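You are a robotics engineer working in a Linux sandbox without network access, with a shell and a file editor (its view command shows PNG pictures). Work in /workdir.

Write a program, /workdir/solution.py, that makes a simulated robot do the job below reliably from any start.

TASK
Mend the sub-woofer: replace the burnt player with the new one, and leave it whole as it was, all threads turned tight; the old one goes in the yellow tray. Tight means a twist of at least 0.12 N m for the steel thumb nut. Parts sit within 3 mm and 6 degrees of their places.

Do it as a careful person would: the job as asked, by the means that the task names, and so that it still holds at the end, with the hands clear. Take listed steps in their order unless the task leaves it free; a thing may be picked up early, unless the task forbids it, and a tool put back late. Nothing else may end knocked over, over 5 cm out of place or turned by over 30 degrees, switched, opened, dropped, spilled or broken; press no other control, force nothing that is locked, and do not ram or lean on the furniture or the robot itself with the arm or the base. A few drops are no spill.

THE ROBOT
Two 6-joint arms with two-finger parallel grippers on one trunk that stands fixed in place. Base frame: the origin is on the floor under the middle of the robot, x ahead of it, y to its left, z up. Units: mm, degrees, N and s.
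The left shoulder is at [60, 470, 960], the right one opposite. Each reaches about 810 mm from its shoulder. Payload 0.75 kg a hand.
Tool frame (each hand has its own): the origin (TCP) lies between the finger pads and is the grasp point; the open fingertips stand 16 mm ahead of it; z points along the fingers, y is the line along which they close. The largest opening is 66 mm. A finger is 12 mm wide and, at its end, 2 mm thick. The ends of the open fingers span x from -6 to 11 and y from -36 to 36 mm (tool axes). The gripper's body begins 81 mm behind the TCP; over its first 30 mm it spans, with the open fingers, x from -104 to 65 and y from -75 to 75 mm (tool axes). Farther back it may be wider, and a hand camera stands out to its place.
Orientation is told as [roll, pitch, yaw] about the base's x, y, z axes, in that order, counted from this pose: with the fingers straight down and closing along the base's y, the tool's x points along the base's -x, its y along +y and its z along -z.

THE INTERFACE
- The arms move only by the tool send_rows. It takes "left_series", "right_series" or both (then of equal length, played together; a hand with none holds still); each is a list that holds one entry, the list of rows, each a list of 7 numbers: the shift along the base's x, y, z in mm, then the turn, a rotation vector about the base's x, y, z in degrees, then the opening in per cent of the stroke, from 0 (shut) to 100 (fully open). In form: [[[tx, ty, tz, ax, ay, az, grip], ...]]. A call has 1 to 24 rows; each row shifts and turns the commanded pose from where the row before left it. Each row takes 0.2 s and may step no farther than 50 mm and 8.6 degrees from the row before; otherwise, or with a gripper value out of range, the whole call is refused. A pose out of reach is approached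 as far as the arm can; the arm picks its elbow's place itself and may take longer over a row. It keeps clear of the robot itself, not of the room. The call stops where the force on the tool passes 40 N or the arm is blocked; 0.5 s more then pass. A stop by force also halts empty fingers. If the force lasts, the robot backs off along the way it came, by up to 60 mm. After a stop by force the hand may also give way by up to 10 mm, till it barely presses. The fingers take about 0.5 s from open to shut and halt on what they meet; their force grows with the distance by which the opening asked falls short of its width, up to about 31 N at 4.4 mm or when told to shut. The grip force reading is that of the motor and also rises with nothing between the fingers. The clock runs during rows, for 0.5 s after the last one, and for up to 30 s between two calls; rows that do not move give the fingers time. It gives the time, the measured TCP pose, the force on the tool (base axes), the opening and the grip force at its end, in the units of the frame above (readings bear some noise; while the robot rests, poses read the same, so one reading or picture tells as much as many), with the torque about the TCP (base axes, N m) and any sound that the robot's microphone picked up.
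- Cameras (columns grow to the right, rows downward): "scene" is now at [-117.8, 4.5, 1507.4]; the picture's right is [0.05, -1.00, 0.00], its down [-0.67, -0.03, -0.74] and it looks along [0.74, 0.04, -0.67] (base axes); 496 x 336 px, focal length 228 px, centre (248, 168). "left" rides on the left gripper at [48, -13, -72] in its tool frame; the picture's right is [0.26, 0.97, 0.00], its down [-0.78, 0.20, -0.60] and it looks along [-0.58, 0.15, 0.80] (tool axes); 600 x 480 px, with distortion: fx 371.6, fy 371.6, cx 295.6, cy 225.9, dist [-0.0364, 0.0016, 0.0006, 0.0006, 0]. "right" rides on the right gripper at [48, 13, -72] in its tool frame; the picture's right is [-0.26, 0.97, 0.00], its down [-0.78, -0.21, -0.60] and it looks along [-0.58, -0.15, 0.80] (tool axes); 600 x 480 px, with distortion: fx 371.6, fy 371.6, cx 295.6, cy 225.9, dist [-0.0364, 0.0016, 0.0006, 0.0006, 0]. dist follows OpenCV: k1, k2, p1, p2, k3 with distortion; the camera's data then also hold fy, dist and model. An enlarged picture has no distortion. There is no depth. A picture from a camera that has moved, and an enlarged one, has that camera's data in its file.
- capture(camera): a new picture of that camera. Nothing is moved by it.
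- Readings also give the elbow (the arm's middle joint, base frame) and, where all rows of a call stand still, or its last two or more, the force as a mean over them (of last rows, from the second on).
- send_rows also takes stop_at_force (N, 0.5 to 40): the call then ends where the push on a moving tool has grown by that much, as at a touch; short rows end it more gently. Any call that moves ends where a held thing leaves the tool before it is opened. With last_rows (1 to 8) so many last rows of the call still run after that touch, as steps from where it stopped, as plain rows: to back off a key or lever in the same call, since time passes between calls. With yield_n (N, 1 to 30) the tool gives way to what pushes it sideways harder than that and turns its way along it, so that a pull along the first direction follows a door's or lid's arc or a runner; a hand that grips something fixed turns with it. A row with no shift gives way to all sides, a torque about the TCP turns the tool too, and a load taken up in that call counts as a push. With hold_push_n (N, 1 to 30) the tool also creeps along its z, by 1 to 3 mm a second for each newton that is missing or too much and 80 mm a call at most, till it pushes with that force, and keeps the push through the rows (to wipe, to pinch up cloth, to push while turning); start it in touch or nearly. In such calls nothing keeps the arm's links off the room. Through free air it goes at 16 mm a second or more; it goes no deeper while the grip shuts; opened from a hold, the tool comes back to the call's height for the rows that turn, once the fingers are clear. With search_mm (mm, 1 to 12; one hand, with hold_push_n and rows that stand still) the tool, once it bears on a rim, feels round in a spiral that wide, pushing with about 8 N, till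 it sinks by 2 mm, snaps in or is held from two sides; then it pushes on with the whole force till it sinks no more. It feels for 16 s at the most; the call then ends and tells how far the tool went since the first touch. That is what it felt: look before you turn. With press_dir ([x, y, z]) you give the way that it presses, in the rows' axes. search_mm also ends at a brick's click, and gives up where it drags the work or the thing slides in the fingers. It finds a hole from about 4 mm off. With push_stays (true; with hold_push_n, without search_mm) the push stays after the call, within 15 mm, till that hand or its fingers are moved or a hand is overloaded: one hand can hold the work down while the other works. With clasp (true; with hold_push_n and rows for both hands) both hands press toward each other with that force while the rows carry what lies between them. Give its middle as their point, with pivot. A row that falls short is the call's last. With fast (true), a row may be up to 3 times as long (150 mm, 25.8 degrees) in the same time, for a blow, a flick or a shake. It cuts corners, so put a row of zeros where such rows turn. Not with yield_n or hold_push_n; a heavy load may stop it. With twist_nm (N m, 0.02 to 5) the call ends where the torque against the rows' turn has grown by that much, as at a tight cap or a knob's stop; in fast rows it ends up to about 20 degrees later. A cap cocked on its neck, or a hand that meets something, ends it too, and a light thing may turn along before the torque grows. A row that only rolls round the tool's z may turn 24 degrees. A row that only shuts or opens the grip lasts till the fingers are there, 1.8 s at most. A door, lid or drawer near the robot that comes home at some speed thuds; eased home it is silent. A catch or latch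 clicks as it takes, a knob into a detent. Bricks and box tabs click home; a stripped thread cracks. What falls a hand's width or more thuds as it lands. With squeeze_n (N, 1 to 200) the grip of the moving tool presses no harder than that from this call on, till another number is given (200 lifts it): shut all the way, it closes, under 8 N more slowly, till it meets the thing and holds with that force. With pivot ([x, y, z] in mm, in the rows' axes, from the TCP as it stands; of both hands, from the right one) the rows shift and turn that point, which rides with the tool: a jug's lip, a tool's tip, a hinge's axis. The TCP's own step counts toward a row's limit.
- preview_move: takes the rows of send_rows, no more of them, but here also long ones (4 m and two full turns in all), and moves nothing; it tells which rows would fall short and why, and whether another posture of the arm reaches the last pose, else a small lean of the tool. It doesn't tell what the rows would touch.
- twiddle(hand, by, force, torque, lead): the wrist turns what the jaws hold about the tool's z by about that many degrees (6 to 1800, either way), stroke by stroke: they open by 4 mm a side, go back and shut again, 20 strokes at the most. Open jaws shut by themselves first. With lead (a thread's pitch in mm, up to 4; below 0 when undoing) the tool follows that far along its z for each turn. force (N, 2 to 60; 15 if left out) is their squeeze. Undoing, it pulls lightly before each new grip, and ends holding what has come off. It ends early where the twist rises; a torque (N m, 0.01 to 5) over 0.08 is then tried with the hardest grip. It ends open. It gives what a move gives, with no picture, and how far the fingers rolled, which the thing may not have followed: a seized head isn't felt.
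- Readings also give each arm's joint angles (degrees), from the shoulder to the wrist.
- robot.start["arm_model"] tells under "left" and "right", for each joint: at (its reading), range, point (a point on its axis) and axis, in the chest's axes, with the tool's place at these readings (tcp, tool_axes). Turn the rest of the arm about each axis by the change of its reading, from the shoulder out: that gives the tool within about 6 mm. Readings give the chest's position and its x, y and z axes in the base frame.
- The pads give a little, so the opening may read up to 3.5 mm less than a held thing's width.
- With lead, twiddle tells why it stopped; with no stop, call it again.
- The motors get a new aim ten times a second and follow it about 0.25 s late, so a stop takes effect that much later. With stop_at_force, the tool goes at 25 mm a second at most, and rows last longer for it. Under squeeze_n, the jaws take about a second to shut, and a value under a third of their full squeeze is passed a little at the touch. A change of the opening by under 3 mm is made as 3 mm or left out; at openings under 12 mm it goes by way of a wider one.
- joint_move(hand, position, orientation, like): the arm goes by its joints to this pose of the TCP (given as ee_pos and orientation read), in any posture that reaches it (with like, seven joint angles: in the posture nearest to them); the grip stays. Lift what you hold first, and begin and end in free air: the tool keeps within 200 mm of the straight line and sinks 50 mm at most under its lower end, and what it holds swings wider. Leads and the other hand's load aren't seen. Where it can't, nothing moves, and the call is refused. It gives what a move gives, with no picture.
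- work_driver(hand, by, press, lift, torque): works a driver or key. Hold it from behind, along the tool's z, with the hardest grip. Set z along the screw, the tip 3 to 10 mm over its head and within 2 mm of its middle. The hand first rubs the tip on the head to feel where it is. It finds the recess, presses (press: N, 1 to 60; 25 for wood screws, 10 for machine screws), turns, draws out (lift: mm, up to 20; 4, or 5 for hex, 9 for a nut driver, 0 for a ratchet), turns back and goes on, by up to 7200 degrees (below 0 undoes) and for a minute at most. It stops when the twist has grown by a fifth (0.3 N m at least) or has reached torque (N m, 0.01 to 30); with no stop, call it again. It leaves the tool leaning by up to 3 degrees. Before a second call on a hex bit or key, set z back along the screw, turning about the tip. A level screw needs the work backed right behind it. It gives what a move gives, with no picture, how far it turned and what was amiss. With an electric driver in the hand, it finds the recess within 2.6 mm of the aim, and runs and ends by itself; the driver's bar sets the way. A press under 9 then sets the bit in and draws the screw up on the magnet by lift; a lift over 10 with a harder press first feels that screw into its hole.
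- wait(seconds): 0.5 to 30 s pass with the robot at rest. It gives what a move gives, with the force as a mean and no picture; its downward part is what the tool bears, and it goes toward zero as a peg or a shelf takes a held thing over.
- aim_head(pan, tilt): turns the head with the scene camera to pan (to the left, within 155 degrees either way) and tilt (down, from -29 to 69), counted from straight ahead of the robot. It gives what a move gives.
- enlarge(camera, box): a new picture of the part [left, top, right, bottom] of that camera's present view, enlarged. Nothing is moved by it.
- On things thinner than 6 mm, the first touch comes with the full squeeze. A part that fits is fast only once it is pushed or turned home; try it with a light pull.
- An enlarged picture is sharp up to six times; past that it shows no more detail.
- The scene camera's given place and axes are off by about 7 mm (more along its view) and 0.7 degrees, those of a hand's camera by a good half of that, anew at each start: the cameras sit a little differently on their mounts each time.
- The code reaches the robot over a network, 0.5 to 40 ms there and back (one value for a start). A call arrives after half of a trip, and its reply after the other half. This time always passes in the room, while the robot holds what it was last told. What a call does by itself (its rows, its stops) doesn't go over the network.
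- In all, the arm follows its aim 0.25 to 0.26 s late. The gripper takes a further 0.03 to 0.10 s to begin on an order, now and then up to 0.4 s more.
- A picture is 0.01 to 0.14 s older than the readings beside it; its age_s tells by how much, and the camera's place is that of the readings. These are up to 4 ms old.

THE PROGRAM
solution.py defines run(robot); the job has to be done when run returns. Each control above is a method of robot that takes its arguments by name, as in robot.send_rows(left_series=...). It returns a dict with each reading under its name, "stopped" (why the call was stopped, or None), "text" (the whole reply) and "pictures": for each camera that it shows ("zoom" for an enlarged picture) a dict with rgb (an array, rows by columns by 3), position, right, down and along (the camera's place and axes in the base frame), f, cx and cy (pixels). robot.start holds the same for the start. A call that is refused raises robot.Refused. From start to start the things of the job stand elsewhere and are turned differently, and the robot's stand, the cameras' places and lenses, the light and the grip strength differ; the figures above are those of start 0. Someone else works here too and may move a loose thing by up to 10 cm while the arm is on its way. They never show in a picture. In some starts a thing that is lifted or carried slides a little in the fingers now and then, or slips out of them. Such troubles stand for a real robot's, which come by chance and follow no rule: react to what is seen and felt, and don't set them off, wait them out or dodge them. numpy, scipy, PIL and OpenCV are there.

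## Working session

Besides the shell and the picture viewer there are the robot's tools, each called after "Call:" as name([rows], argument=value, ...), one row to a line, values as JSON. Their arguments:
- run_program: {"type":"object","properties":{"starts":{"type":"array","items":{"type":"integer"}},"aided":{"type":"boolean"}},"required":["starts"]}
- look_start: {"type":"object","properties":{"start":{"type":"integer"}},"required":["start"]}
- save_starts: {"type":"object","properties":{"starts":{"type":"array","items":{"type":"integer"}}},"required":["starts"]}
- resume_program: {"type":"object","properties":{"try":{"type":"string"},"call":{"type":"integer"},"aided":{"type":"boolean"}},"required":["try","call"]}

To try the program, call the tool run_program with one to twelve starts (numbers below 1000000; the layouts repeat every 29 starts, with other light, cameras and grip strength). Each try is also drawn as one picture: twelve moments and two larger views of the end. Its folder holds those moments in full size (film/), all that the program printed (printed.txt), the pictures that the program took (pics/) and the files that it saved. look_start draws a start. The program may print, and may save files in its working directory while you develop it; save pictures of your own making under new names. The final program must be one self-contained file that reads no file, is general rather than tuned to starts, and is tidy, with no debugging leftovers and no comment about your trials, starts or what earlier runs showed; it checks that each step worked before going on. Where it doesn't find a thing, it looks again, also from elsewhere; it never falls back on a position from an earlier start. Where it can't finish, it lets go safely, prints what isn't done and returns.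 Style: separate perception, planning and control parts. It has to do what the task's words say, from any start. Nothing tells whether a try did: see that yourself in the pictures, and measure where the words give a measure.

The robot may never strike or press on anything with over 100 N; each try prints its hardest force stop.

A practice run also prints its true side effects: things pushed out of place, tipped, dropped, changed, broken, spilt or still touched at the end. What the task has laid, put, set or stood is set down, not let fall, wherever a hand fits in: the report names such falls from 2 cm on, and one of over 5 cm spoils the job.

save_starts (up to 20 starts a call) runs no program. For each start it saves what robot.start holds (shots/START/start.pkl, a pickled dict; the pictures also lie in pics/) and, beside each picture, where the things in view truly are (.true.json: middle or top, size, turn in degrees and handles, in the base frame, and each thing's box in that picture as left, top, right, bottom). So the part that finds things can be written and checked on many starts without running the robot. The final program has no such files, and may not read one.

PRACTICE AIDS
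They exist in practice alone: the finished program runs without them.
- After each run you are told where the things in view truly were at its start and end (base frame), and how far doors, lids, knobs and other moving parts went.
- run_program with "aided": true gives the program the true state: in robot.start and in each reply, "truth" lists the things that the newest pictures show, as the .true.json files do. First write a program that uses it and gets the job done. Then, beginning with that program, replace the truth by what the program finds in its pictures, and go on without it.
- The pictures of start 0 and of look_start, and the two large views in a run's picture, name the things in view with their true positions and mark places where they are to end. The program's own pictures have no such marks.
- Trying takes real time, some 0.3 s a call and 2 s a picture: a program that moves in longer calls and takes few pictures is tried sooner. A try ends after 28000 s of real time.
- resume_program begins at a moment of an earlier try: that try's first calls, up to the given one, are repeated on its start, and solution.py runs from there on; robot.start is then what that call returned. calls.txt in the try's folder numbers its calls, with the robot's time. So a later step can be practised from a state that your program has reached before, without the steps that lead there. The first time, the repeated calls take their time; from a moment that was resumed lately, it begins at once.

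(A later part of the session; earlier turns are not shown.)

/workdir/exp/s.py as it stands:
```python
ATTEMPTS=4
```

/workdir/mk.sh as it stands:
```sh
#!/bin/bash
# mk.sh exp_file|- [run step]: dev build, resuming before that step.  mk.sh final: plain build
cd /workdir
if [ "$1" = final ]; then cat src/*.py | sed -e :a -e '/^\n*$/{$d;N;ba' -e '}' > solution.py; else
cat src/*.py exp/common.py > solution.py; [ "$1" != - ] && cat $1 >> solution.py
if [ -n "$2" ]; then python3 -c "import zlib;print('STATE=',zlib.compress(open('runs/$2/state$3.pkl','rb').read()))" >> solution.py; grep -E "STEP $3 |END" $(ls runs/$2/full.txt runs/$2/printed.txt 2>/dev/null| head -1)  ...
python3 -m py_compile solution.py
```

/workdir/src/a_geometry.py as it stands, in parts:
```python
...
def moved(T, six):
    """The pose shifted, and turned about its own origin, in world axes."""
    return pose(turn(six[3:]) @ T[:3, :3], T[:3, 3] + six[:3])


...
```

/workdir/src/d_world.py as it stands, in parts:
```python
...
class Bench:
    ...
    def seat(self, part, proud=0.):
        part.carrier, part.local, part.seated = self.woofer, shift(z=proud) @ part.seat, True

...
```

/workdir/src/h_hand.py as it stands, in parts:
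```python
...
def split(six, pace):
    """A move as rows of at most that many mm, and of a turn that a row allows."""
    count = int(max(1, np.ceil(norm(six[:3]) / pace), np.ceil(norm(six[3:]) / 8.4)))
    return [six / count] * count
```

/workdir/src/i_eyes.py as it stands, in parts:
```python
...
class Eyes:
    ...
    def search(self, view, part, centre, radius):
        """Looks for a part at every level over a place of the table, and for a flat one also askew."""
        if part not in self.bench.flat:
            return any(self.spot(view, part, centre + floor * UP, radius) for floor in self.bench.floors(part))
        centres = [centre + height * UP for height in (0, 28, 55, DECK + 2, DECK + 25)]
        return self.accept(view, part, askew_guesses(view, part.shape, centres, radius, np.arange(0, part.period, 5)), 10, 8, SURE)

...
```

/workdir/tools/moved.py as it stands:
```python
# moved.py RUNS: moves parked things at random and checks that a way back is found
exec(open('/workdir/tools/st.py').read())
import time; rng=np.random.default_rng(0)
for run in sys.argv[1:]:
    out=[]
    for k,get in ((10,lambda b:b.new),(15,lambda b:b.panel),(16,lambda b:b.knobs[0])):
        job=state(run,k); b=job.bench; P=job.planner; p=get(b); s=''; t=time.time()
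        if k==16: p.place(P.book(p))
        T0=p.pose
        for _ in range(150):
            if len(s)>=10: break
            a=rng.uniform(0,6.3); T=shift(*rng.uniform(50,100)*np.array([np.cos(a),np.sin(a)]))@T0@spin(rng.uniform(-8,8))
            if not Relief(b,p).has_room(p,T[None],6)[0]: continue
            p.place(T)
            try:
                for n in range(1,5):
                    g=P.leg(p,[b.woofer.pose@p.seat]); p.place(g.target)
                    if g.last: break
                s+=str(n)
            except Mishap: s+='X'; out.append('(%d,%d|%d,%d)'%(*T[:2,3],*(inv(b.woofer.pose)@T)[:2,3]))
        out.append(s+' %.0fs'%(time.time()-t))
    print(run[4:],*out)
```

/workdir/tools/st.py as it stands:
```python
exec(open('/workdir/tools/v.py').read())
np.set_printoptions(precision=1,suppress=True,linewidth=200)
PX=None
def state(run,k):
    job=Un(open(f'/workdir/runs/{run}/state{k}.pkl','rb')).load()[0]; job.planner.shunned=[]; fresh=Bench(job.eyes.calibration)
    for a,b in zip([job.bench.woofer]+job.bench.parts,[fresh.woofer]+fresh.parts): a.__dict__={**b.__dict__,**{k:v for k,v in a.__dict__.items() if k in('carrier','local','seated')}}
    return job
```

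Call:
run_program(starts=[31,33,37,50,54,39,47,36,40,45,41,43], aided=true)

```text
start 31: the program ran to its end; ended at 1853 s after 1188 calls; force stops 0; side effects: none; picture: runs/050_start31/film.png
truly, at the start (base frame, mm): new player middle [457.0, -60.0, 756.0], turned -125.0 degrees; sub-woofer face panel middle [495.0, 100.0, 870.0], turned -90.0 degrees; black control knob middle [419.0, 138.0, 890.0], turned -90.0 degrees; black control knob middle [455.0, 138.0, 890.0], turned -90.0 degrees; black control knob middle [491.0, 138.0, 890.0], turned -90.0 degrees; burnt player middle [465.0, 62.0, 866.0], turned -90.0 degrees; yellow tray top [342.0, -100.0, 744.0], turned -79.0 degrees; small sub-woofer middle [495.0, 100.0, 817.0], turned -90.0 degrees; yellow tray middle [342.0, -100.0, 751.0], turned -79.0 degrees; rear right speaker middle [575.0, 475.0, 792.0], turned -90.0 degrees
truly, at the end (base frame, mm): new player middle [464.0, 74.0, 866.0], turned -96.0 degrees; clamp frame middle [464.0, 75.0, 861.0], turned -96.0 degrees; sub-woofer face panel middle [498.0, 109.0, 870.0], turned -96.0 degrees; black control knob middle [426.0, 154.0, 890.0], turned -97.0 degrees; black control knob middle [462.0, 150.0, 890.0], turned -95.0 degrees; black control knob middle [498.0, 147.0, 890.0], turned -95.0 degrees; burnt player middle [341.0, -97.0, 760.0], turned -169.0 degrees; yellow tray top [342.0, -100.0, 744.0], turned -79.0 degrees; yellow audio lead middle [382.0, 653.0, 742.0]; rear right speaker middle [575.0, 475.0, 792.0], turned -90.0 degrees
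453 s8 ** DROP clamp frame [ 36.9  -6.3 185.6]
454 s8   ** MISHAP the clamp frame is not where it was expected ['offer', 'travel', 'send']
460 s8 ** found [ 37.  -7. 121.] [3. 3.] 1 true (array([ 43., -13., 122.]), 3)
1188 sx END

start 33: the program ran to its end; ended at 2018 s after 1272 calls; force stops 0; side effects: none; picture: runs/050_start33/film.png
truly, at the start (base frame, mm): new player middle [510.0, -63.0, 756.0], turned -149.0 degrees; sub-woofer face panel middle [495.0, 100.0, 870.0], turned -90.0 degrees; black control knob middle [419.0, 138.0, 890.0], turned -90.0 degrees; black control knob middle [455.0, 138.0, 890.0], turned -90.0 degrees; black control knob middle [491.0, 138.0, 890.0], turned -90.0 degrees; burnt player middle [465.0, 62.0, 866.0], turned -90.0 degrees; yellow tray top [320.0, -114.0, 744.0], turned -87.0 degrees; small sub-woofer middle [495.0, 100.0, 817.0], turned -90.0 degrees; yellow tray middle [320.0, -114.0, 751.0], turned -87.0 degrees
truly, at the end (base frame, mm): new player middle [467.0, 70.0, 866.0], turned -93.0 degrees; clamp frame middle [466.0, 71.0, 861.0], turned -93.0 degrees; sub-woofer face panel middle [498.0, 106.0, 870.0], turned -93.0 degrees; black control knob middle [424.0, 148.0, 890.0], turned -93.0 degrees; black control knob middle [460.0, 146.0, 890.0], turned -93.0 degrees; black control knob middle [496.0, 144.0, 890.0], turned -94.0 degrees; burnt player middle [317.0, -113.0, 760.0], turned -178.0 degrees; yellow tray top [320.0, -114.0, 744.0], turned -87.0 degrees; yellow audio lead middle [383.0, 652.0, 742.0]; rear right speaker middle [575.0, 475.0, 792.0], turned -90.0 degrees
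516 s11 ** DROP clamp frame [ 17.1 -19.3 171. ]
517 s11   ** MISHAP the clamp frame is not where it was expected ['offer', 'travel', 'send']
526 s11 ** found [ 20. -16. 129.] [-47.   3.] 0 true (array([ 19., -19., 132.]), 48)
599 s11   ** MISHAP the clamp frame does not go into its place ['attempt', 'insert', 'mate']
653 s11   ** MISHAP the clamp frame does not sit in its place ['attempt', 'insert', 'check_seat']
1272 sx END

start 37: the program ran to its end; ended at 1810 s after 1146 calls; force stops 0; side effects: none; picture: runs/050_start37/film.png
truly, at the start (base frame, mm): new player middle [544.0, -44.0, 756.0], turned 45.0 degrees; sub-woofer face panel middle [495.0, 100.0, 870.0], turned -90.0 degrees; black control knob middle [419.0, 138.0, 890.0], turned -90.0 degrees; black control knob middle [491.0, 138.0, 890.0], turned -90.0 degrees; burnt player middle [465.0, 62.0, 866.0], turned -90.0 degrees; yellow tray top [311.0, -96.0, 744.0], turned -96.0 degrees; yellow tray middle [311.0, -96.0, 751.0], turned -96.0 degrees; small sub-woofer middle [495.0, 100.0, 817.0], turned -90.0 degrees; rear right speaker middle [575.0, 475.0, 792.0], turned -90.0 degrees
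truly, at the end (base frame, mm): new player middle [462.0, 74.0, 866.0], turned -96.0 degrees; clamp frame middle [461.0, 75.0, 861.0], turned -96.0 degrees; sub-woofer face panel middle [495.0, 108.0, 870.0], turned -96.0 degrees; black control knob middle [460.0, 150.0, 890.0], turned -97.0 degrees; black control knob middle [495.0, 147.0, 890.0], turned -98.0 degrees; burnt player middle [308.0, -97.0, 760.0], turned 173.0 degrees; yellow tray top [311.0, -96.0, 744.0], turned -96.0 degrees; yellow audio lead middle [382.0, 653.0, 742.0]
1146 sx END

start 50: the program ran to its end; ended at 1907 s after 1180 calls; force stops 0; side effects: none; picture: runs/050_start50/film.png
truly, at the start (base frame, mm): new player middle [482.0, -175.0, 756.0], turned -75.0 degrees; sub-woofer face panel middle [445.0, 0.0, 870.0], turned -90.0 degrees; black control knob middle [369.0, 38.0, 890.0], turned -90.0 degrees; black control knob middle [405.0, 38.0, 890.0], turned -90.0 degrees; black control knob middle [441.0, 38.0, 890.0], turned -90.0 degrees; burnt player middle [415.0, -38.0, 866.0], turned -90.0 degrees; yellow tray top [353.0, -197.0, 744.0], turned -102.0 degrees; small sub-woofer middle [445.0, 0.0, 817.0], turned -90.0 degrees; yellow tray middle [353.0, -197.0, 751.0], turned -102.0 degrees; rear right speaker middle [525.0, 375.0, 792.0], turned -90.0 degrees; sub-woofer leaflet middle [706.0, 97.0, 873.0], turned -96.0 degrees
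truly, at the end (base frame, mm): new player middle [414.0, -40.0, 866.0], turned -87.0 degrees; clamp frame middle [413.0, -39.0, 861.0], turned -87.0 degrees; sub-woofer face panel middle [442.0, -1.0, 870.0], turned -87.0 degrees; black control knob middle [364.0, 34.0, 890.0], turned -87.0 degrees; black control knob middle [400.0, 35.0, 890.0], turned 4.0 degrees; black control knob middle [436.0, 37.0, 890.0], turned -88.0 degrees; burnt player middle [354.0, -200.0, 760.0], turned -12.0 degrees; yellow tray top [353.0, -197.0, 744.0], turned -102.0 degrees; yellow audio lead middle [333.0, 552.0, 742.0]; red audio lead middle [405.0, 565.0, 743.0]; front right speaker middle [525.0, 470.0, 792.0], turned -90.0 degrees; rear right speaker middle [525.0, 375.0, 792.0], turned -90.0 degrees; yellow tray middle [353.0, -197.0, 751.0], turned -102.0 degrees; test player middle [525.0, 583.0, 777.0], turned -90.0 degrees
518 s11 ** DROP clamp frame [ 49.4 -12.9 169.9]
519 s11   ** MISHAP the clamp frame is not where it was expected ['offer', 'travel', 'send']
526 s11 ** found [ 52. -11. 118.] [10.  5.] -12 true (array([ 47.,  -8., 120.]), 10)
1033 s17   ** MISHAP the knob 2 is not where it was expected ['pick', 'grasp', 'confirm']
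1180 sx END

start 54: the program ran to its end; ended at 1690 s after 1058 calls; force stops 0; side effects: none; picture: runs/050_start54/film.png
truly, at the start (base frame, mm): new player middle [494.0, -19.0, 756.0], turned 13.0 degrees; clamp frame middle [465.0, 112.0, 861.0], turned -90.0 degrees; sub-woofer face panel middle [495.0, 150.0, 870.0], turned -90.0 degrees; black control knob middle [419.0, 188.0, 890.0], turned -90.0 degrees; black control knob middle [455.0, 188.0, 890.0], turned -90.0 degrees; black control knob middle [491.0, 188.0, 890.0], turned -90.0 degrees; burnt player middle [465.0, 112.0, 866.0], turned -90.0 degrees; yellow tray top [387.0, -5.0, 744.0], turned -90.0 degrees; yellow tray middle [387.0, -5.0, 751.0], turned -90.0 degrees; small sub-woofer middle [495.0, 150.0, 817.0], turned -90.0 degrees
truly, at the end (base frame, mm): new player middle [469.0, 109.0, 866.0], turned -87.0 degrees; clamp frame middle [468.0, 109.0, 861.0], turned -88.0 degrees; sub-woofer face panel middle [497.0, 148.0, 870.0], turned -87.0 degrees; black control knob middle [420.0, 183.0, 890.0], turned -88.0 degrees; black control knob middle [456.0, 184.0, 890.0], turned -87.0 degrees; black control knob middle [492.0, 186.0, 890.0], turned -88.0 degrees; burnt player middle [386.0, -8.0, 760.0], turned 179.0 degrees; yellow tray top [387.0, -5.0, 744.0], turned -90.0 degrees
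1058 sx END

start 39: the program ran to its end; ended at 1818 s after 1147 calls; force stops 0; side effects: none; picture: runs/050_start39/film.png
truly, at the start (base frame, mm): new player middle [605.0, -58.0, 756.0], turned -8.0 degrees; sub-woofer face panel middle [445.0, 50.0, 870.0], turned -90.0 degrees; black control knob middle [369.0, 88.0, 890.0], turned -90.0 degrees; black control knob middle [405.0, 88.0, 890.0], turned -90.0 degrees; black control knob middle [441.0, 88.0, 890.0], turned -90.0 degrees; burnt player middle [415.0, 12.0, 866.0], turned -90.0 degrees; yellow tray top [382.0, -148.0, 744.0], turned 13.0 degrees; small sub-woofer middle [445.0, 50.0, 817.0], turned -90.0 degrees; yellow tray middle [382.0, -148.0, 751.0], turned 13.0 degrees
truly, at the end (base frame, mm): new player middle [413.0, 22.0, 866.0], turned -96.0 degrees; clamp frame middle [412.0, 23.0, 861.0], turned -96.0 degrees; sub-woofer face panel middle [446.0, 56.0, 870.0], turned -96.0 degrees; black control knob middle [374.0, 102.0, 890.0], turned -97.0 degrees; black control knob middle [410.0, 98.0, 890.0], turned -96.0 degrees; black control knob middle [446.0, 95.0, 890.0], turned -96.0 degrees; burnt player middle [381.0, -149.0, 760.0], turned -78.0 degrees; yellow tray top [382.0, -148.0, 744.0], turned 13.0 degrees; yellow audio lead middle [333.0, 602.0, 742.0]; rear right speaker middle [525.0, 425.0, 792.0], turned -90.0 degrees; front right speaker middle [525.0, 520.0, 792.0], turned -90.0 degrees; red audio lead middle [405.0, 615.0, 743.0]
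474 s10   ** MISHAP the new player does not sit in its place ['attempt', 'insert', 'check_seat']
526 s11 ** DROP clamp frame [ 31.7 -15.6 171. ]
527 s11   ** MISHAP the clamp frame is not where it was expected ['offer', 'travel', 'send']
534 s11 ** found [ 31. -12. 120.] [4. 3.] -8 true (array([ 33., -15., 120.]), 5)
1147 sx END

start 47: the program ran to its end; ended at 2022 s after 1269 calls; force stops 0; side effects: none; picture: runs/050_start47/film.png
truly, at the start (base frame, mm): new player middle [550.0, -161.0, 756.0], turned -137.0 degrees; clamp frame middle [415.0, -38.0, 861.0], turned -90.0 degrees; sub-woofer face panel middle [445.0, 0.0, 870.0], turned -90.0 degrees; black control knob middle [369.0, 38.0, 890.0], turned -90.0 degrees; black control knob middle [405.0, 38.0, 890.0], turned -90.0 degrees; black control knob middle [441.0, 38.0, 890.0], turned -90.0 degrees; burnt player middle [415.0, -38.0, 866.0], turned -90.0 degrees; yellow tray top [340.0, -204.0, 744.0], turned -88.0 degrees; small sub-woofer middle [445.0, 0.0, 817.0], turned -90.0 degrees; yellow tray middle [340.0, -204.0, 751.0], turned -88.0 degrees; rear right speaker middle [525.0, 375.0, 792.0], turned -90.0 degrees; sub-woofer leaflet middle [735.0, 138.0, 873.0], turned -86.0 degrees
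truly, at the end (base frame, mm): new player middle [416.0, -41.0, 866.0], turned -86.0 degrees; clamp frame middle [416.0, -40.0, 861.0], turned -86.0 degrees; sub-woofer face panel middle [444.0, -1.0, 870.0], turned -87.0 degrees; black control knob middle [366.0, 32.0, 890.0], turned -87.0 degrees; black control knob middle [402.0, 34.0, 890.0], turned -88.0 degrees; black control knob middle [438.0, 36.0, 890.0], turned -89.0 degrees; burnt player middle [342.0, -198.0, 760.0], turned 4.0 degrees; yellow tray top [340.0, -204.0, 744.0], turned -88.0 degrees; yellow audio lead middle [333.0, 552.0, 742.0]; red audio lead middle [405.0, 565.0, 743.0]; front right speaker middle [525.0, 470.0, 792.0], turned -90.0 degrees; rear right speaker middle [525.0, 375.0, 792.0], turned -90.0 degrees; yellow tray middle [340.0, -204.0, 751.0], turned -88.0 degrees; test player middle [525.0, 583.0, 777.0], turned -90.0 degrees
1269 sx END

start 36: the program ran to its end; ended at 1722 s after 1043 calls; force stops 0; side effects: none; picture: runs/050_start36/film.png
truly, at the start (base frame, mm): new player middle [362.0, -96.0, 756.0], turned -117.0 degrees; clamp frame middle [365.0, 112.0, 861.0], turned -90.0 degrees; sub-woofer face panel middle [395.0, 150.0, 870.0], turned -90.0 degrees; black control knob middle [319.0, 188.0, 890.0], turned -90.0 degrees; black control knob middle [355.0, 188.0, 890.0], turned -90.0 degrees; black control knob middle [391.0, 188.0, 890.0], turned -90.0 degrees; burnt player middle [365.0, 112.0, 866.0], turned -90.0 degrees; yellow tray top [332.0, 7.0, 744.0], turned -9.0 degrees; yellow tray middle [332.0, 7.0, 751.0], turned -9.0 degrees; small sub-woofer middle [395.0, 150.0, 817.0], turned -90.0 degrees; rear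 right speaker middle [475.0, 525.0, 792.0], turned -90.0 degrees; sub-woofer leaflet middle [684.0, 343.0, 873.0], turned -86.0 degrees
truly, at the end (base frame, mm): new player middle [373.0, 100.0, 866.0], turned -89.0 degrees; clamp frame middle [372.0, 100.0, 861.0], turned -89.0 degrees; sub-woofer face panel middle [403.0, 138.0, 870.0], turned -89.0 degrees; black control knob middle [326.0, 174.0, 890.0], turned -90.0 degrees; black control knob middle [362.0, 175.0, 890.0], turned -90.0 degrees; black control knob middle [398.0, 176.0, 890.0], turned -89.0 degrees; burnt player middle [330.0, 5.0, 760.0], turned -69.0 degrees; yellow tray top [332.0, 7.0, 744.0], turned -9.0 degrees; rear right speaker middle [475.0, 525.0, 792.0], turned -90.0 degrees; front right speaker middle [475.0, 620.0, 792.0], turned -90.0 degrees; small sub-woofer middle [403.0, 138.0, 817.0], turned -89.0 degrees; yellow audio lead middle [283.0, 702.0, 742.0]
1043 sx END

start 40: the program ran to its end; ended at 1820 s after 1158 calls; force stops 0; side effects: sub cabinet was pushed out of place; picture: runs/050_start40/film.png
truly, at the start (base frame, mm): new player middle [390.0, 305.0, 756.0], turned 7.0 degrees; sub-woofer face panel middle [495.0, 150.0, 870.0], turned -90.0 degrees; black control knob middle [419.0, 188.0, 890.0], turned -90.0 degrees; black control knob middle [455.0, 188.0, 890.0], turned -90.0 degrees; black control knob middle [491.0, 188.0, 890.0], turned -90.0 degrees; burnt player middle [465.0, 112.0, 866.0], turned -90.0 degrees; yellow tray top [397.0, -15.0, 744.0], turned -111.0 degrees; yellow tray middle [397.0, -15.0, 751.0], turned -111.0 degrees; small sub-woofer middle [495.0, 150.0, 817.0], turned -90.0 degrees; rear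 right speaker middle [575.0, 525.0, 792.0], turned -90.0 degrees
truly, at the end (base frame, mm): new player middle [394.0, 108.0, 866.0], turned -89.0 degrees; clamp frame middle [393.0, 108.0, 861.0], turned -89.0 degrees; steel thumb nut middle [341.0, 107.0, 870.0], turned -68.0 degrees; steel thumb nut middle [447.0, 109.0, 870.0], turned 127.0 degrees; sub-woofer face panel middle [596.0, 334.0, 760.0], turned -89.0 degrees; burnt player middle [394.0, -15.0, 760.0], turned 159.0 degrees; yellow tray top [397.0, -15.0, 744.0], turned -111.0 degrees; small sub-woofer middle [423.0, 146.0, 817.0], turned -89.0 degrees; yellow tray middle [397.0, -15.0, 751.0], turned -111.0 degrees
152 s3   ** MISHAP a move fell short ['held_down', 'bear_down', 'send']
202 s3   ** MISHAP a move fell short ['held_down', 'bear_down', 'send']
1135 s15   ** MISHAP the face panel is not where it was expected ['pick', 'grasp', 'confirm']
1140 s15 ** found [173. 183.  19.] [0. 0.] 0 true (array([173., 191.,  17.]), 0)
<run_path>.NoRoom: no way was found to move the face panel

start 45: the program ran to its end; ended at 1975 s after 1193 calls; force stops 0; side effects: none; picture: runs/050_start45/film.png
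truly, at the start (base frame, mm): new player middle [442.0, -141.0, 756.0], turned -19.0 degrees; sub-woofer face panel middle [445.0, 50.0, 870.0], turned -90.0 degrees; black control knob middle [369.0, 88.0, 890.0], turned -90.0 degrees; black control knob middle [405.0, 88.0, 890.0], turned -90.0 degrees; black control knob middle [441.0, 88.0, 890.0], turned -90.0 degrees; burnt player middle [415.0, 12.0, 866.0], turned -90.0 degrees; yellow tray top [304.0, -154.0, 744.0], turned -79.0 degrees; small sub-woofer middle [445.0, 50.0, 817.0], turned -90.0 degrees; yellow tray middle [304.0, -154.0, 751.0], turned -79.0 degrees; sub-woofer leaflet middle [703.0, 163.0, 873.0], turned -85.0 degrees; rear right speaker middle [525.0, 425.0, 792.0], turned -90.0 degrees
truly, at the end (base frame, mm): new player middle [414.0, 24.0, 866.0], turned -96.0 degrees; clamp frame middle [413.0, 25.0, 861.0], turned 84.0 degrees; sub-woofer face panel middle [447.0, 59.0, 870.0], turned -96.0 degrees; black control knob middle [375.0, 104.0, 890.0], turned -96.0 degrees; black control knob middle [411.0, 101.0, 890.0], turned -104.0 degrees; black control knob middle [447.0, 97.0, 890.0], turned -97.0 degrees; burnt player middle [299.0, -157.0, 760.0], turned -168.0 degrees; yellow tray top [304.0, -154.0, 744.0], turned -79.0 degrees; yellow audio lead middle [333.0, 602.0, 742.0]; rear right speaker middle [525.0, 425.0, 792.0], turned -90.0 degrees; front right speaker middle [525.0, 520.0, 792.0], turned -90.0 degrees; red audio lead middle [405.0, 615.0, 743.0]; yellow tray middle [304.0, -154.0, 751.0], turned -79.0 degrees; purple jack plug middle [280.0, 714.0, 746.0], turned -180.0 degrees; yellow jack plug middle [315.0, 713.0, 746.0], turned -178.0 degrees
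452 s8 ** DROP clamp frame [ 11.3 -15.2 185.9]
453 s8   ** MISHAP the clamp frame is not where it was expected ['offer', 'travel', 'send']
459 s8 ** found [ 16.  11. 121.] [0. 0.] 11 true (array([ 15.,  13., 123.]), 177)
584 s11 ** DROP clamp frame [ 25.9 -15.8 173.5]
585 s11   ** MISHAP the clamp frame is not where it was expected ['offer', 'travel', 'send']
592 s11 ** found [ 28.  16. 123.] [-8. -2.] -173 true (array([ 28.,  19., 124.]), 8)
598 s11   ** MISHAP the clamp frame is not where it was expected ['bring', 'pick', 'grasp']
603 s11 ** found [ 28.  15. 119.] [15. -2.] -169 true (array([ 28.,  18., 120.]), 16)
1193 sx END

start 41: the program ran to its end; ended at 2032 s after 1256 calls; force stops 0; side effects: none; picture: runs/050_start41/film.png
truly, at the start (base frame, mm): new player middle [308.0, 212.0, 756.0], turned 142.0 degrees; clamp frame middle [365.0, 12.0, 861.0], turned -90.0 degrees; sub-woofer face panel middle [395.0, 50.0, 870.0], turned -90.0 degrees; black control knob middle [319.0, 88.0, 890.0], turned -90.0 degrees; black control knob middle [355.0, 88.0, 890.0], turned -90.0 degrees; black control knob middle [391.0, 88.0, 890.0], turned -90.0 degrees; burnt player middle [365.0, 12.0, 866.0], turned -90.0 degrees; yellow tray top [373.0, -155.0, 744.0], turned -142.0 degrees; small sub-woofer middle [395.0, 50.0, 817.0], turned -90.0 degrees; yellow tray middle [373.0, -155.0, 751.0], turned -142.0 degrees; rear right speaker middle [475.0, 425.0, 792.0], turned -90.0 degrees; sub-woofer leaflet middle [687.0, 248.0, 873.0], turned -95.0 degrees; front right speaker middle [475.0, 520.0, 792.0], turned -90.0 degrees
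truly, at the end (base frame, mm): new player middle [370.0, 6.0, 866.0], turned -86.0 degrees; clamp frame middle [370.0, 6.0, 861.0], turned -86.0 degrees; sub-woofer face panel middle [397.0, 46.0, 870.0], turned -86.0 degrees; black control knob middle [319.0, 78.0, 890.0], turned -86.0 degrees; black control knob middle [355.0, 80.0, 890.0], turned -86.0 degrees; black control knob middle [391.0, 83.0, 890.0], turned -86.0 degrees; burnt player middle [373.0, -156.0, 760.0], turned -52.0 degrees; yellow tray top [373.0, -155.0, 744.0], turned -142.0 degrees; rear right speaker middle [475.0, 425.0, 792.0], turned -90.0 degrees; front right speaker middle [475.0, 520.0, 792.0], turned -90.0 degrees; yellow audio lead middle [283.0, 602.0, 742.0]; red audio lead middle [355.0, 615.0, 743.0]; test player middle [475.0, 633.0, 777.0], turned -90.0 degrees; yellow jack plug middle [265.0, 713.0, 746.0], turned -178.0 degrees; purple jack plug middle [230.0, 714.0, 746.0], turned -180.0 degrees; yellow jack plug middle [300.0, 713.0, 746.0], turned -1.0 degrees
56 s1   ** MISHAP the new player is not where it was expected ['pick', 'grasp', 'confirm']
483 s8 ** DROP clamp frame [ 38.   -8.4 187. ]
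484 s8   ** MISHAP the clamp frame is not where it was expected ['offer', 'travel', 'send']
490 s8 ** found [ 38.  -9. 121.] [3. 3.] 1 true (array([ 37., -11., 121.]), 3)
1256 sx END

start 43: the program ran to its end; ended at 970 s after 521 calls; force stops 0; side effects: sub cabinet was pushed out of place; sub cabinet is still touched; picture: runs/050_start43/film.png
truly, at the start (base frame, mm): new player middle [524.0, -43.0, 756.0], turned -144.0 degrees; clamp frame middle [515.0, 112.0, 861.0], turned -90.0 degrees; sub-woofer face panel middle [545.0, 150.0, 870.0], turned -90.0 degrees; black control knob middle [469.0, 188.0, 890.0], turned -90.0 degrees; black control knob middle [505.0, 188.0, 890.0], turned -90.0 degrees; black control knob middle [541.0, 188.0, 890.0], turned -90.0 degrees; burnt player middle [515.0, 112.0, 866.0], turned -90.0 degrees; yellow tray top [382.0, -22.0, 744.0], turned 85.0 degrees; yellow tray middle [382.0, -22.0, 751.0], turned 85.0 degrees; small sub-woofer middle [545.0, 150.0, 817.0], turned -90.0 degrees
truly, at the end (base frame, mm): new player middle [524.0, -43.0, 756.0], turned -144.0 degrees; clamp frame middle [475.0, 174.0, 869.0], turned -99.0 degrees; steel thumb nut middle [450.0, 196.0, 856.0], turned -141.0 degrees; sub-woofer face panel middle [439.0, 363.0, 760.0], turned -85.0 degrees; burnt player middle [445.0, 152.0, 866.0], turned -85.0 degrees; yellow tray top [382.0, -22.0, 744.0], turned 85.0 degrees; small sub-woofer middle [471.0, 193.0, 817.0], turned -85.0 degrees; sub-woofer leaflet middle [783.0, 235.0, 873.0], turned -95.0 degrees; yellow tray middle [382.0, -22.0, 751.0], turned 85.0 degrees; rear right speaker middle [625.0, 525.0, 792.0], turned -90.0 degrees
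463 s8 ** DROP clamp frame [  1.3 -24.2 183. ]
464 s8   ** MISHAP the clamp frame is not where it was expected ['offer', 'travel', 'send']
475 s8 ** found [  4. -21. 135.] [0. 0.] -2 true (array([ 11., -28., 133.]), 75)
477 s8   ** MISHAP the clamp frame is not where it was expected ['pick', 'grasp', 'confirm']
482 s8 ** found [  2. -23. 140.] [-70.  -0.] -1 true (array([ 11., -27., 133.]), 75)
488 s8   ** MISHAP the clamp frame is not where it was expected ['bring', 'pick', 'grasp']
497 s8 ** found [  1. -12. 137.] [ 1. -3.] -10 true (array([  8., -23., 133.]), 69)
499 s8   ** MISHAP the clamp frame is not where it was expected ['pick', 'grasp', 'confirm']
508 s8 ** found [  1. -22. 128.] [-70.  -5.] -8 true (array([  8., -23., 133.]), 69)
514 s8   ** MISHAP something is in the way of the left hand ['pick', 'grasp', 'settle']
521 s8   ** MISHAP something is in the way of the left hand ['pick', 'grasp', 'settle']
<run_path>.Mishap: something is in the way of the left hand
```

```bash
cd /workdir; ./mk.sh exp/s.py; python3 tools/moved.py $(ls runs | grep -E "^0(4[0-9]|50)") 2>&1 | tail -30; sed -n '/STEP 3/,/STEP 4/p' runs/050_start40/full.txt | cut -c1-260 | head -24; grep -B3 -A1 "short by" runs/050_start40/rows.txt | cut -c1-150 | head -12
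```

```text
Traceback (most recent call last):
  File "/workdir/tools/moved.py", line 7, in <module>
    job=state(run,k); b=job.bench; P=job.planner; p=get(b); s=''; t=time.time()
  File "<string>", line 5, in state
FileNotFoundError: [Errno 2] No such file or directory: '/workdir/runs/040_start1/state10.pkl'
 116  172 STEP 3 pull off knob 2
 118  172   see new player 0.37 [-0.1  0.  -0.4  1.2]
 124  184   load m0.50 n114 [ 0.1  0.  -0.4 -0.  -0.2 -0. ] w 17.1
 134  194   pull (6, 34) False Fmin -21.7 w 17.1
 149  215   sink left -2.1 xy [-1.2 -2.3] F [-0.4 -4.6  6. ]
 152  219   ! None right hand out of reach, approached as far as the arm can: row 3 (row 3: the arm would meet the robot's body; short by 3.0 mm and 0.0 degrees)
 152  219   ** MISHAP a move fell short ['held_down', 'bear_down', 'send']
 168  242   see new player 0.65 [ 0.4  0.1  0.1 -1.3]
 174  251   load m0.47 n118 [-0.2 -0.  -0.4  0.1 -0.3  0. ] w 17.0
 184  261   pull (6, 34) False Fmin -22.0 w 17.0
 199  282   sink left -2.2 xy [-1.6 -2.2] F [ 0.3 -0.6  5.6]
 202  286   ! None right hand out of reach, approached as far as the arm can: row 3 (row 3: the arm would meet the robot's body; short by 4.0 mm and 0.0 degrees)
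 202  286   ** MISHAP a move fell short ['held_down', 'bear_down', 'send']
 218  309   see new player 0.64 [ 0.  -0.1 -0.   0. ]
 224  318   load m0.49 n119 [ 0.  -0.  -0.3  0.3 -0.2  0. ] w 17.0
 237  331   pull (6, 34) False Fmin -23.9 w 17.0
 251  351   sink left -2.0 xy [-1.9 -0.7] F [-1.1 -2.   5.6]
 260  362   ! None heard: pop
 264  365   pull (6, 36, 6) True Fmin -13.2 w 16.8
 277  390   load m0.45 n115 [ 0.1 -0.   0.1 -0.2 -0.1 -0. ] w 16.8
 282  397   sink left -0.3 xy [-1.   0.9] F [-6.5  2.3 15.8]
 286  401   see knob 2 0.64 [ 0.1 -0.1 -0.2  0. ]
 286  401 STEP 4 pull off knob 3
149 215.3 r 2 [-0.2 -0.5 -2.5 -0.2  0.1 -0. ] tip [-89.2  22.4 145.4] F [-0.4 -4.6  6. ] Tz -0.05 w 0.0 lag [-0.7 -4.1 -8.8 -0.7  0.7 -0.1]
150 216.8 r 5 [ -1.5  -3.9 -18.4  -1.6   0.8  -0. ] tip [-89.   22.5 145.2] F [ 0.7  0.8 10.9] Tz 0.16 w 0.0 lag [ -2.4  -8.  -27.   -2.    1.8  -0.5]
151 218.3 r 5 [ -1.5  -3.9 -18.3  -1.6   0.8  -0. ] tip [-88.9  22.7 144.9] F [-0.9 -4.4 20.3] Tz 0.24 w 0.0 lag [ -4.  -12.1 -45.   -3.3   2.9  -0.9]
152 219.4 r 5 [ -1.5  -3.9 -18.4  -1.6   0.8  -0. ] tip [-88.9  22.8 144.8] F [-3.  -9.6 28.7] Tz 0.32 w 0.0 lag [0. 0. 0. 0. 0. 0.] right hand out of
153 220.6 r 3 [ 1.1  2.8 13.1  1.2 -0.6  0. ] tip [-88.7  22.7 144.9] F [-1.1 -4.8 22.9] Tz 0.12 w 0.0 lag [ 0.9  2.8 12.9  0.7 -1.2  0.4]
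--
199 282.3 r 2 [-0.2 -0.5 -2.5 -0.2  0.1 -0. ] tip [-88.9  22.3 145.2] F [ 0.3 -0.6  5.6] Tz 0.08 w 0.0 lag [ -1.9  -3.8 -10.2  -0.9   0.9  -0.2]
200 283.8 r 5 [ -1.5  -3.9 -18.4  -1.6   0.8  -0. ] tip [-88.7  22.4 145. ] F [-2.  -4.  14.3] Tz 0.16 w 0.0 lag [ -3.6  -7.7 -28.5  -2.3   1.7  -0.6]
201 285.4 r 5 [ -1.4  -3.9 -18.4  -1.6   0.8  -0. ] tip [-88.6  22.  144.9] F [-1.  -3.1 20.6] Tz 0.12 w 0.0 lag [ -5.1 -11.2 -46.7  -3.8   2.6  -0.7]
202 286.5 r 5 [ -1.5  -3.9 -18.4  -1.6   0.8  -0. ] tip [-88.7  22.1 144.7] F [-2.2 -5.4 27.3] Tz 0.21 w 0.0 lag [0. 0. 0. 0. 0. 0.] right hand out of
203 287.6 r 3 [ 1.1  2.8 13.2  1.2 -0.6  0. ] tip [-88.6  22.1 144.8] F [ 0.  -3.6 22.3] Tz 0.30 w 0.0 lag [ 1.   2.7 13.   1.3 -0.5  0. ]
```

```bash
cd /workdir && for r in runs/050_start*; do echo -n "${r#*start}: "; grep STEP $r/full.txt | awk '{if(NR>1) printf "%d ", $1-p; p=$1} END{print ""}'; done; sed -n '/STEP 10/,/STEP 11/p' runs/050_start39/full.txt | cut -c1-120; sed -n '/STEP 11/,/STEP 12/p' runs/050_start33/full.txt | cut -c1-120 | tail -52
```

```text
31: 48 31 65 34 38 70 72 73 53 42 46 35 68 241 96 44 37 31 37 
33: 47 32 71 32 34 38 74 68 31 39 32 194 65 212 101 69 37 32 36 
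36: 49 4 35 32 33 74 73 73 30 37 30 33 67 214 107 51 31 36 33 
37: 47 34 30 33 35 78 76 72 31 42 58 35 68 228 109 37 33 34 35 
39: 49 30 33 35 35 45 75 71 31 37 68 81 68 210 94 46 36 34 41 
40: 48 33 35 170 34 84 75 73 32 34 34 36 66 250 125 
41: 47 71 36 38 34 87 77 71 53 33 38 69 81 222 112 48 36 45 32 
43: 48 32 65 29 36 87 73 71 
45: 47 32 32 66 35 80 67 71 58 41 36 70 76 223 86 38 32 37 39 
47: 47 39 69 32 78 87 69 70 31 45 48 41 69 264 86 56 34 34 35 
50: 47 38 31 32 31 80 69 71 30 42 34 58 68 224 95 44 35 78 39 
54: 48 28 32 28 70 32 71 71 31 38 43 33 65 198 97 38 31 35 42 
 441  779 STEP 10 put in the new player
 441  779   leg right stance [0. 0. 0.] lean 50 50.0 [359.   71.2] 0 True
 443  782   see new player 0.65 [ 2.4  0.7 -0.   0. ]
 443  782   leg right stance [0. 0. 0.] lean 50 50.0 [359.   71.2] 0 True
 445  788   see new player 0.52 [ 1.   1.3  0.4 -0.1]
 448  791   load m0.53 n300 [-0.1  0.1 -0.2 -0.3 -0.5 -0.3] w 20.8
 454  797   pull (5, 16, 3.5) True Fmin -8.1 w 20.8
 455  798   leg right stance [0. 0. 0.] lean 50 50.0 [359.   71.2] 0 True
 458  805   load m0.60 n289 [ 6.1  0.4 -0.3 -0.9  7.9 -0. ] w 20.8
 459  805   sight m0.55 n161 [1.3 0.4 0.2 0. ]
 468  818   sink left 0.1 xy [-0.8 -0.3] F [ -3.1 -12.7   8.2]
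 474  826   see new player 0.63 [ 3.4 -0.3  1.4  0.4]
 474  826   ** MISHAP the new player does not sit in its place ['attempt', 'insert', 'check_seat']
 476  828   leg left stance [0. 0. 0.] lean 0 0.0 [358.9  71.3] 0 True
 480  838   see new player 0.65 [-2.1  0.1  1.9 -0.7]
 483  842   load m0.57 n260 [ 0.3 -0.1  0.4  0.3 -1.6 -0.2] w 21.0
 487  845   pull (5, 16, 3.5) True Fmin -2.9 w 21.0
 488  847   leg left stance [0. 0. 0.] lean 0 0.0 [359.1  71.8] 0 True
 490  849   load m0.61 n262 [-0.3  0.1  0.5  0.1 -0.6 -0.1] w 21.0
 496  856   sink left 2.3 xy [0.1 0.5] F [ 0.2 -0.3  7.1]
 499  860   load m0.63 n262 [-0.3  0.1  0.5  0.1 -0.6 -0.1] w 21.0
 505  868   sink left 0.2 xy [0.1 0.2] F [ 1.  -1.7  6.9]
 509  871   see new player 0.65 [-1.1 -0.1 -0.1 -0. ]
 509  871 STEP 11 put back the clamp frame
 498  872 STEP 11 put back the clamp frame
 500  876   see clamp frame 0.62 [ 0.  -0.1 -0.2 -0.1]
 506  886   load m0.80 n221 [-0.4  0.3 -0.2  0.3 -1.1  0.1] w 36.7
 514  894   pull (5, 16, 3.5) True Fmin -5.2 w 36.7
 516  897 ** DROP clamp frame [ 17.1 -19.3 171. ]
 517  899   ** MISHAP the clamp frame is not where it was expected ['offer', 'travel', 'send']
 524  908   see clamp frame 0.58 False
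 526  916   see clamp frame 0.63 [  4.9   2.3 -44.1   2.5] tilt [-47.5   3.2] box [ 20.3 -17.2 127.5]
 526  916 ** found [ 20. -16. 129.] [-47.   3.] 0 true (array([ 19., -19., 132.]), 48)
 528  924   see clamp frame 0.67 [-3.1 -3.1  4.5  0.5] tilt [-47.5   3.8] box [ 17.  -20.2 132. ]
 537  944   settle 7 [-1.8 -2.1 -0.4] [-0.7  1.  -0.7] slack 181
 539  945   load m0.39 n211 [ 2.6  0.4  0.5  1.2 -1.9  1.1] w 37.1
 546  952   pull (5, 16, 3.5) True Fmin -5.9 w 37.1
 549  958   load m0.75 n221 [-2.2  0.1  1.9  3.9 -6.5  1.5] w 37.1
 555  965   sink left 21.4 xy [-0.3  0.2] F [ 4.5 -2.9 13.5]
 558  969   load m0.74 n221 [-2.   0.1  1.7  4.6 -6.4  1.2] w 37.1
 565  979   sink left 21.7 xy [0.2 0.3] F [ 2.4 -2.6 13. ]
 568  983   load m0.73 n224 [-2.7  0.1  2.   3.8 -6.6  0.9] w 37.1
 575  993   sink left 21.3 xy [0.7 0.3] F [ 3.3 -3.9 10.6]
 578  997   load m0.75 n222 [-2.4  0.1  2.1  4.  -6.4  0.8] w 37.1
 588 1009   sink left 4.8 xy [-1.2 -1.1] F [-0.5  1.7  8.2]
 591 1016   load m0.62 n228 [-3.9  0.2  2.9  4.9  2.   0.7] w 36.7
 595 1022   sink left 1.3 xy [-0.7 -0.2] F [ 6.7 -4.4 10.5]
 599 1026   see clamp frame 0.79 [-4.3 -1.2 -2.4 -0. ]
 599 1026   ** MISHAP the clamp frame does not go into its place ['attempt', 'insert', 'mate']
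 604 1032   see clamp frame 0.62 [-0.4 -0.6  0.3 -0. ]
 608 1038   load m0.79 n219 [ 1.1  0.3 -0.3  0.4 -1.   1.5] w 37.1
 616 1046   pull (5, 16, 3.5) True Fmin -5.0 w 37.1
 619 1051   load m0.77 n220 [ 0.1  0.1 -0.1  0.7 -0.1  0.2] w 37.1
 630 1065   sink left 6.0 xy [-1.3  0.1] F [ 0.8  0.9 12.4]
 633 1069   load m0.78 n222 [ 0.2  0.  -0.2  1.1  9.6 -1.1] w 36.7
 639 1080   settle 5 [-0.7  0.4  0.4] [ 0.   0.  -0.1] slack 107
 649 1090   sink left -1.3 xy [-0.3 -0.6] F [ 0.  -1.  12.1]
 653 1093   see clamp frame 0.55 [-4.1 -0.1 -0.8 -0.1]
 653 1093   ** MISHAP the clamp frame does not sit in its place ['attempt', 'insert', 'check_seat']
 658 1100   see clamp frame 0.45 [ 3.5 -0.2  0.5 -0. ]
 663 1108   load m0.61 n227 [-0.   0.3 -0.1 -0.1 -0.3  0.5] w 37.1
 672 1117   pull (5, 16, 3.5) True Fmin -14.4 w 37.1
 675 1121   load m0.80 n225 [-0.2  0.1 -0.2  0.6 -0.9 -0.1] w 36.7
 688 1135   sink left -0.5 xy [-0.1 -0.2] F [0.  0.7 9.9]
 692 1139   see clamp frame 0.57 [-0.6  0.2 -1.  -0.1]
 692 1139 STEP 12 screw on thumb nut 1
```

```bash
cd /workdir; cat tools/moved.py; grep -h -E "see (knob|new|yellow|face|thumb|clamp)" runs/0{4,5}*/full.txt | grep -v False | python3 -c "
import sys,re,numpy as np
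for l in sys.stdin:
    m=re.search(r'\[([^\]]*)\]',l); v=np.array(m[1].split(),float)
    if len(v)==4 and np.hypot(*v[:2])>20 and abs(v[2])<10: print(l.strip()[:90])
"
```

```text
# moved.py RUNS: moves parked things at random and checks that a way back is found
exec(open('/workdir/tools/st.py').read())
import time; rng=np.random.default_rng(0)
for run in sys.argv[1:]:
    out=[]
    for k,get in ((10,lambda b:b.new),(15,lambda b:b.panel),(16,lambda b:b.knobs[0])):
        job=state(run,k); b=job.bench; P=job.planner; p=get(b); s=''; t=time.time()
        if k==16: p.place(P.book(p))
        T0=p.pose
        for _ in range(150):
            if len(s)>=10: break
            a=rng.uniform(0,6.3); T=shift(*rng.uniform(50,100)*np.array([np.cos(a),np.sin(a)]))@T0@spin(rng.uniform(-8,8))
            if not Relief(b,p).has_room(p,T[None],6)[0]: continue
            p.place(T)
            try:
                for n in range(1,5):
                    g=P.leg(p,[b.woofer.pose@p.seat]); p.place(g.target)
                    if g.last: break
                s+=str(n)
            except Mishap: s+='X'; out.append('(%d,%d|%d,%d)'%(*T[:2,3],*(inv(b.woofer.pose)@T)[:2,3]))
        out.append(s+' %.0fs'%(time.time()-t))
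    print(run[4:],*out)
440  810   see new player 0.66 [ 42.4 -43.5  -0.    4.6]
1039 1716   see knob 1 0.69 [-64.7  51.5  -0.5   0. ]
947 1615   see face panel 0.82 [-73.1  20.2  -0.2  -0.1]
1021 1723   see face panel 0.81 [-73.5  65.   -0.1   1. ]
1114 1816   see knob 2 0.77 [62.4 44.3 -0.1  0. ]
506  915   see new player 0.64 [50.6 -1.2 -0.  -0.6]
1102 1757   see knob 3 0.76 [ -3.9 -51.8   0.   -0. ]
489  870   see new player 0.49 [-69.8  -7.   -0.1  -0.2]
1140 1788   see face panel 0.83 [ 50.  -24.2   0.    0.1] tilt [0. 0.] box [173.  182.6  -
62  112   see new player 0.67 [ 62.1 -17.8   0.1  -0.3]
1038 1705   see knob 2 0.76 [24.8 66.1 -0.1 -0. ]
```

```bash
cd /workdir && nproc && sed -i 's/if k==16: p.place(P.book(p))/pass/; s/(16,lambda b:b.knobs\[0\]))/(15,lambda b:b.knobs[0]),(15,lambda b:b.knobs[2]))/' tools/moved.py && python3 - <<'E'
s=open('/workdir/tools/moved.py').read()
s=s.replace("        pass\n","        if p in b.knobs: b.seat(b.panel)\n")
open('/workdir/tools/moved.py','w').write(s)
E
ls -d runs/050* runs/049* runs/047* | while read r; do [ -f $r/state15.pkl ] && basename $r; done | xargs -P 4 -n 1 python3 tools/moved.py 2>&1 | cut -c1-250
```

```text
2
start11 1111111111 1s 1111111111 2s 1211122222 4s 1111111111 1s
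start15 2222222222 7s  1s 1122211112 3s 1111111111 1s
start20 2222122221 7s 11 2s 1111112212 2s 1222212221 5s
start22 1111111111 3s  2s 2222221223 6s 1222212222 6s
start23 2222222222 7s  2s 2211111222 4s 2111222122 4s
start26 2222222222 8s 111111 2s 2211111112 2s 1122222211 5s
start27 2222222222 7s 1111 2s 2221122211 4s 1111111221 2s
start28 2222222222 8s 1111 2s 2111212221 4s 2212222222 6s
start3 (553,65|161,-88) 11111X1111 6s 111 2s 1111121111 1s 2111221211 3s
start9 2111211111 5s  2s 2122222212 5s 1111111111 1s
start3 (553,64|159,-86) 12111X1211 8s 1111 2s 1111121111 1s 2111221211 3s
start19 2222222222 7s 1111222211 4s 1221212112 3s 2222221221 5s
start31 1112111111 5s 1 2s 1111221212 3s 1121222212 4s
start36 1111111111 1s  2s 1112211111 2s 2112211211 3s
start1 1221212211 4s  2s 2221122222 5s 1222222222 25s
start33 1212122212 9s  2s 1112111222 4s 1221112121 3s
start41 11111111 2s  2s 1122212111 3s 1121212211 3s
start40 11111111 2s (594,301|169,159) (586,294|161,152) X2X2 9s 1111211112 2s 1111111111 1s
start37 (633,-39|206,-199) (585,34|159,-124) (602,9|176,-149) 2X222X2X22 18s  2s 1112111222 3s 1111111111 1s
start39 (690,-46|301,-157) (659,2|270,-107) 1X11121X11 10s 1111 2s 1111111112 1s 1121112221 3s
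start45 1111111111 1s 1112 3s 1111112122 3s 2221221222 6s
start47 1111111111 5s  2s 1222211212 5s 1111111111 1s
start50 1111111111 1s  2s 1212221222 5s 2212212122 3s
start54 2222211222 7s 1 2s 1211121222 2s 1111111111 0s
```

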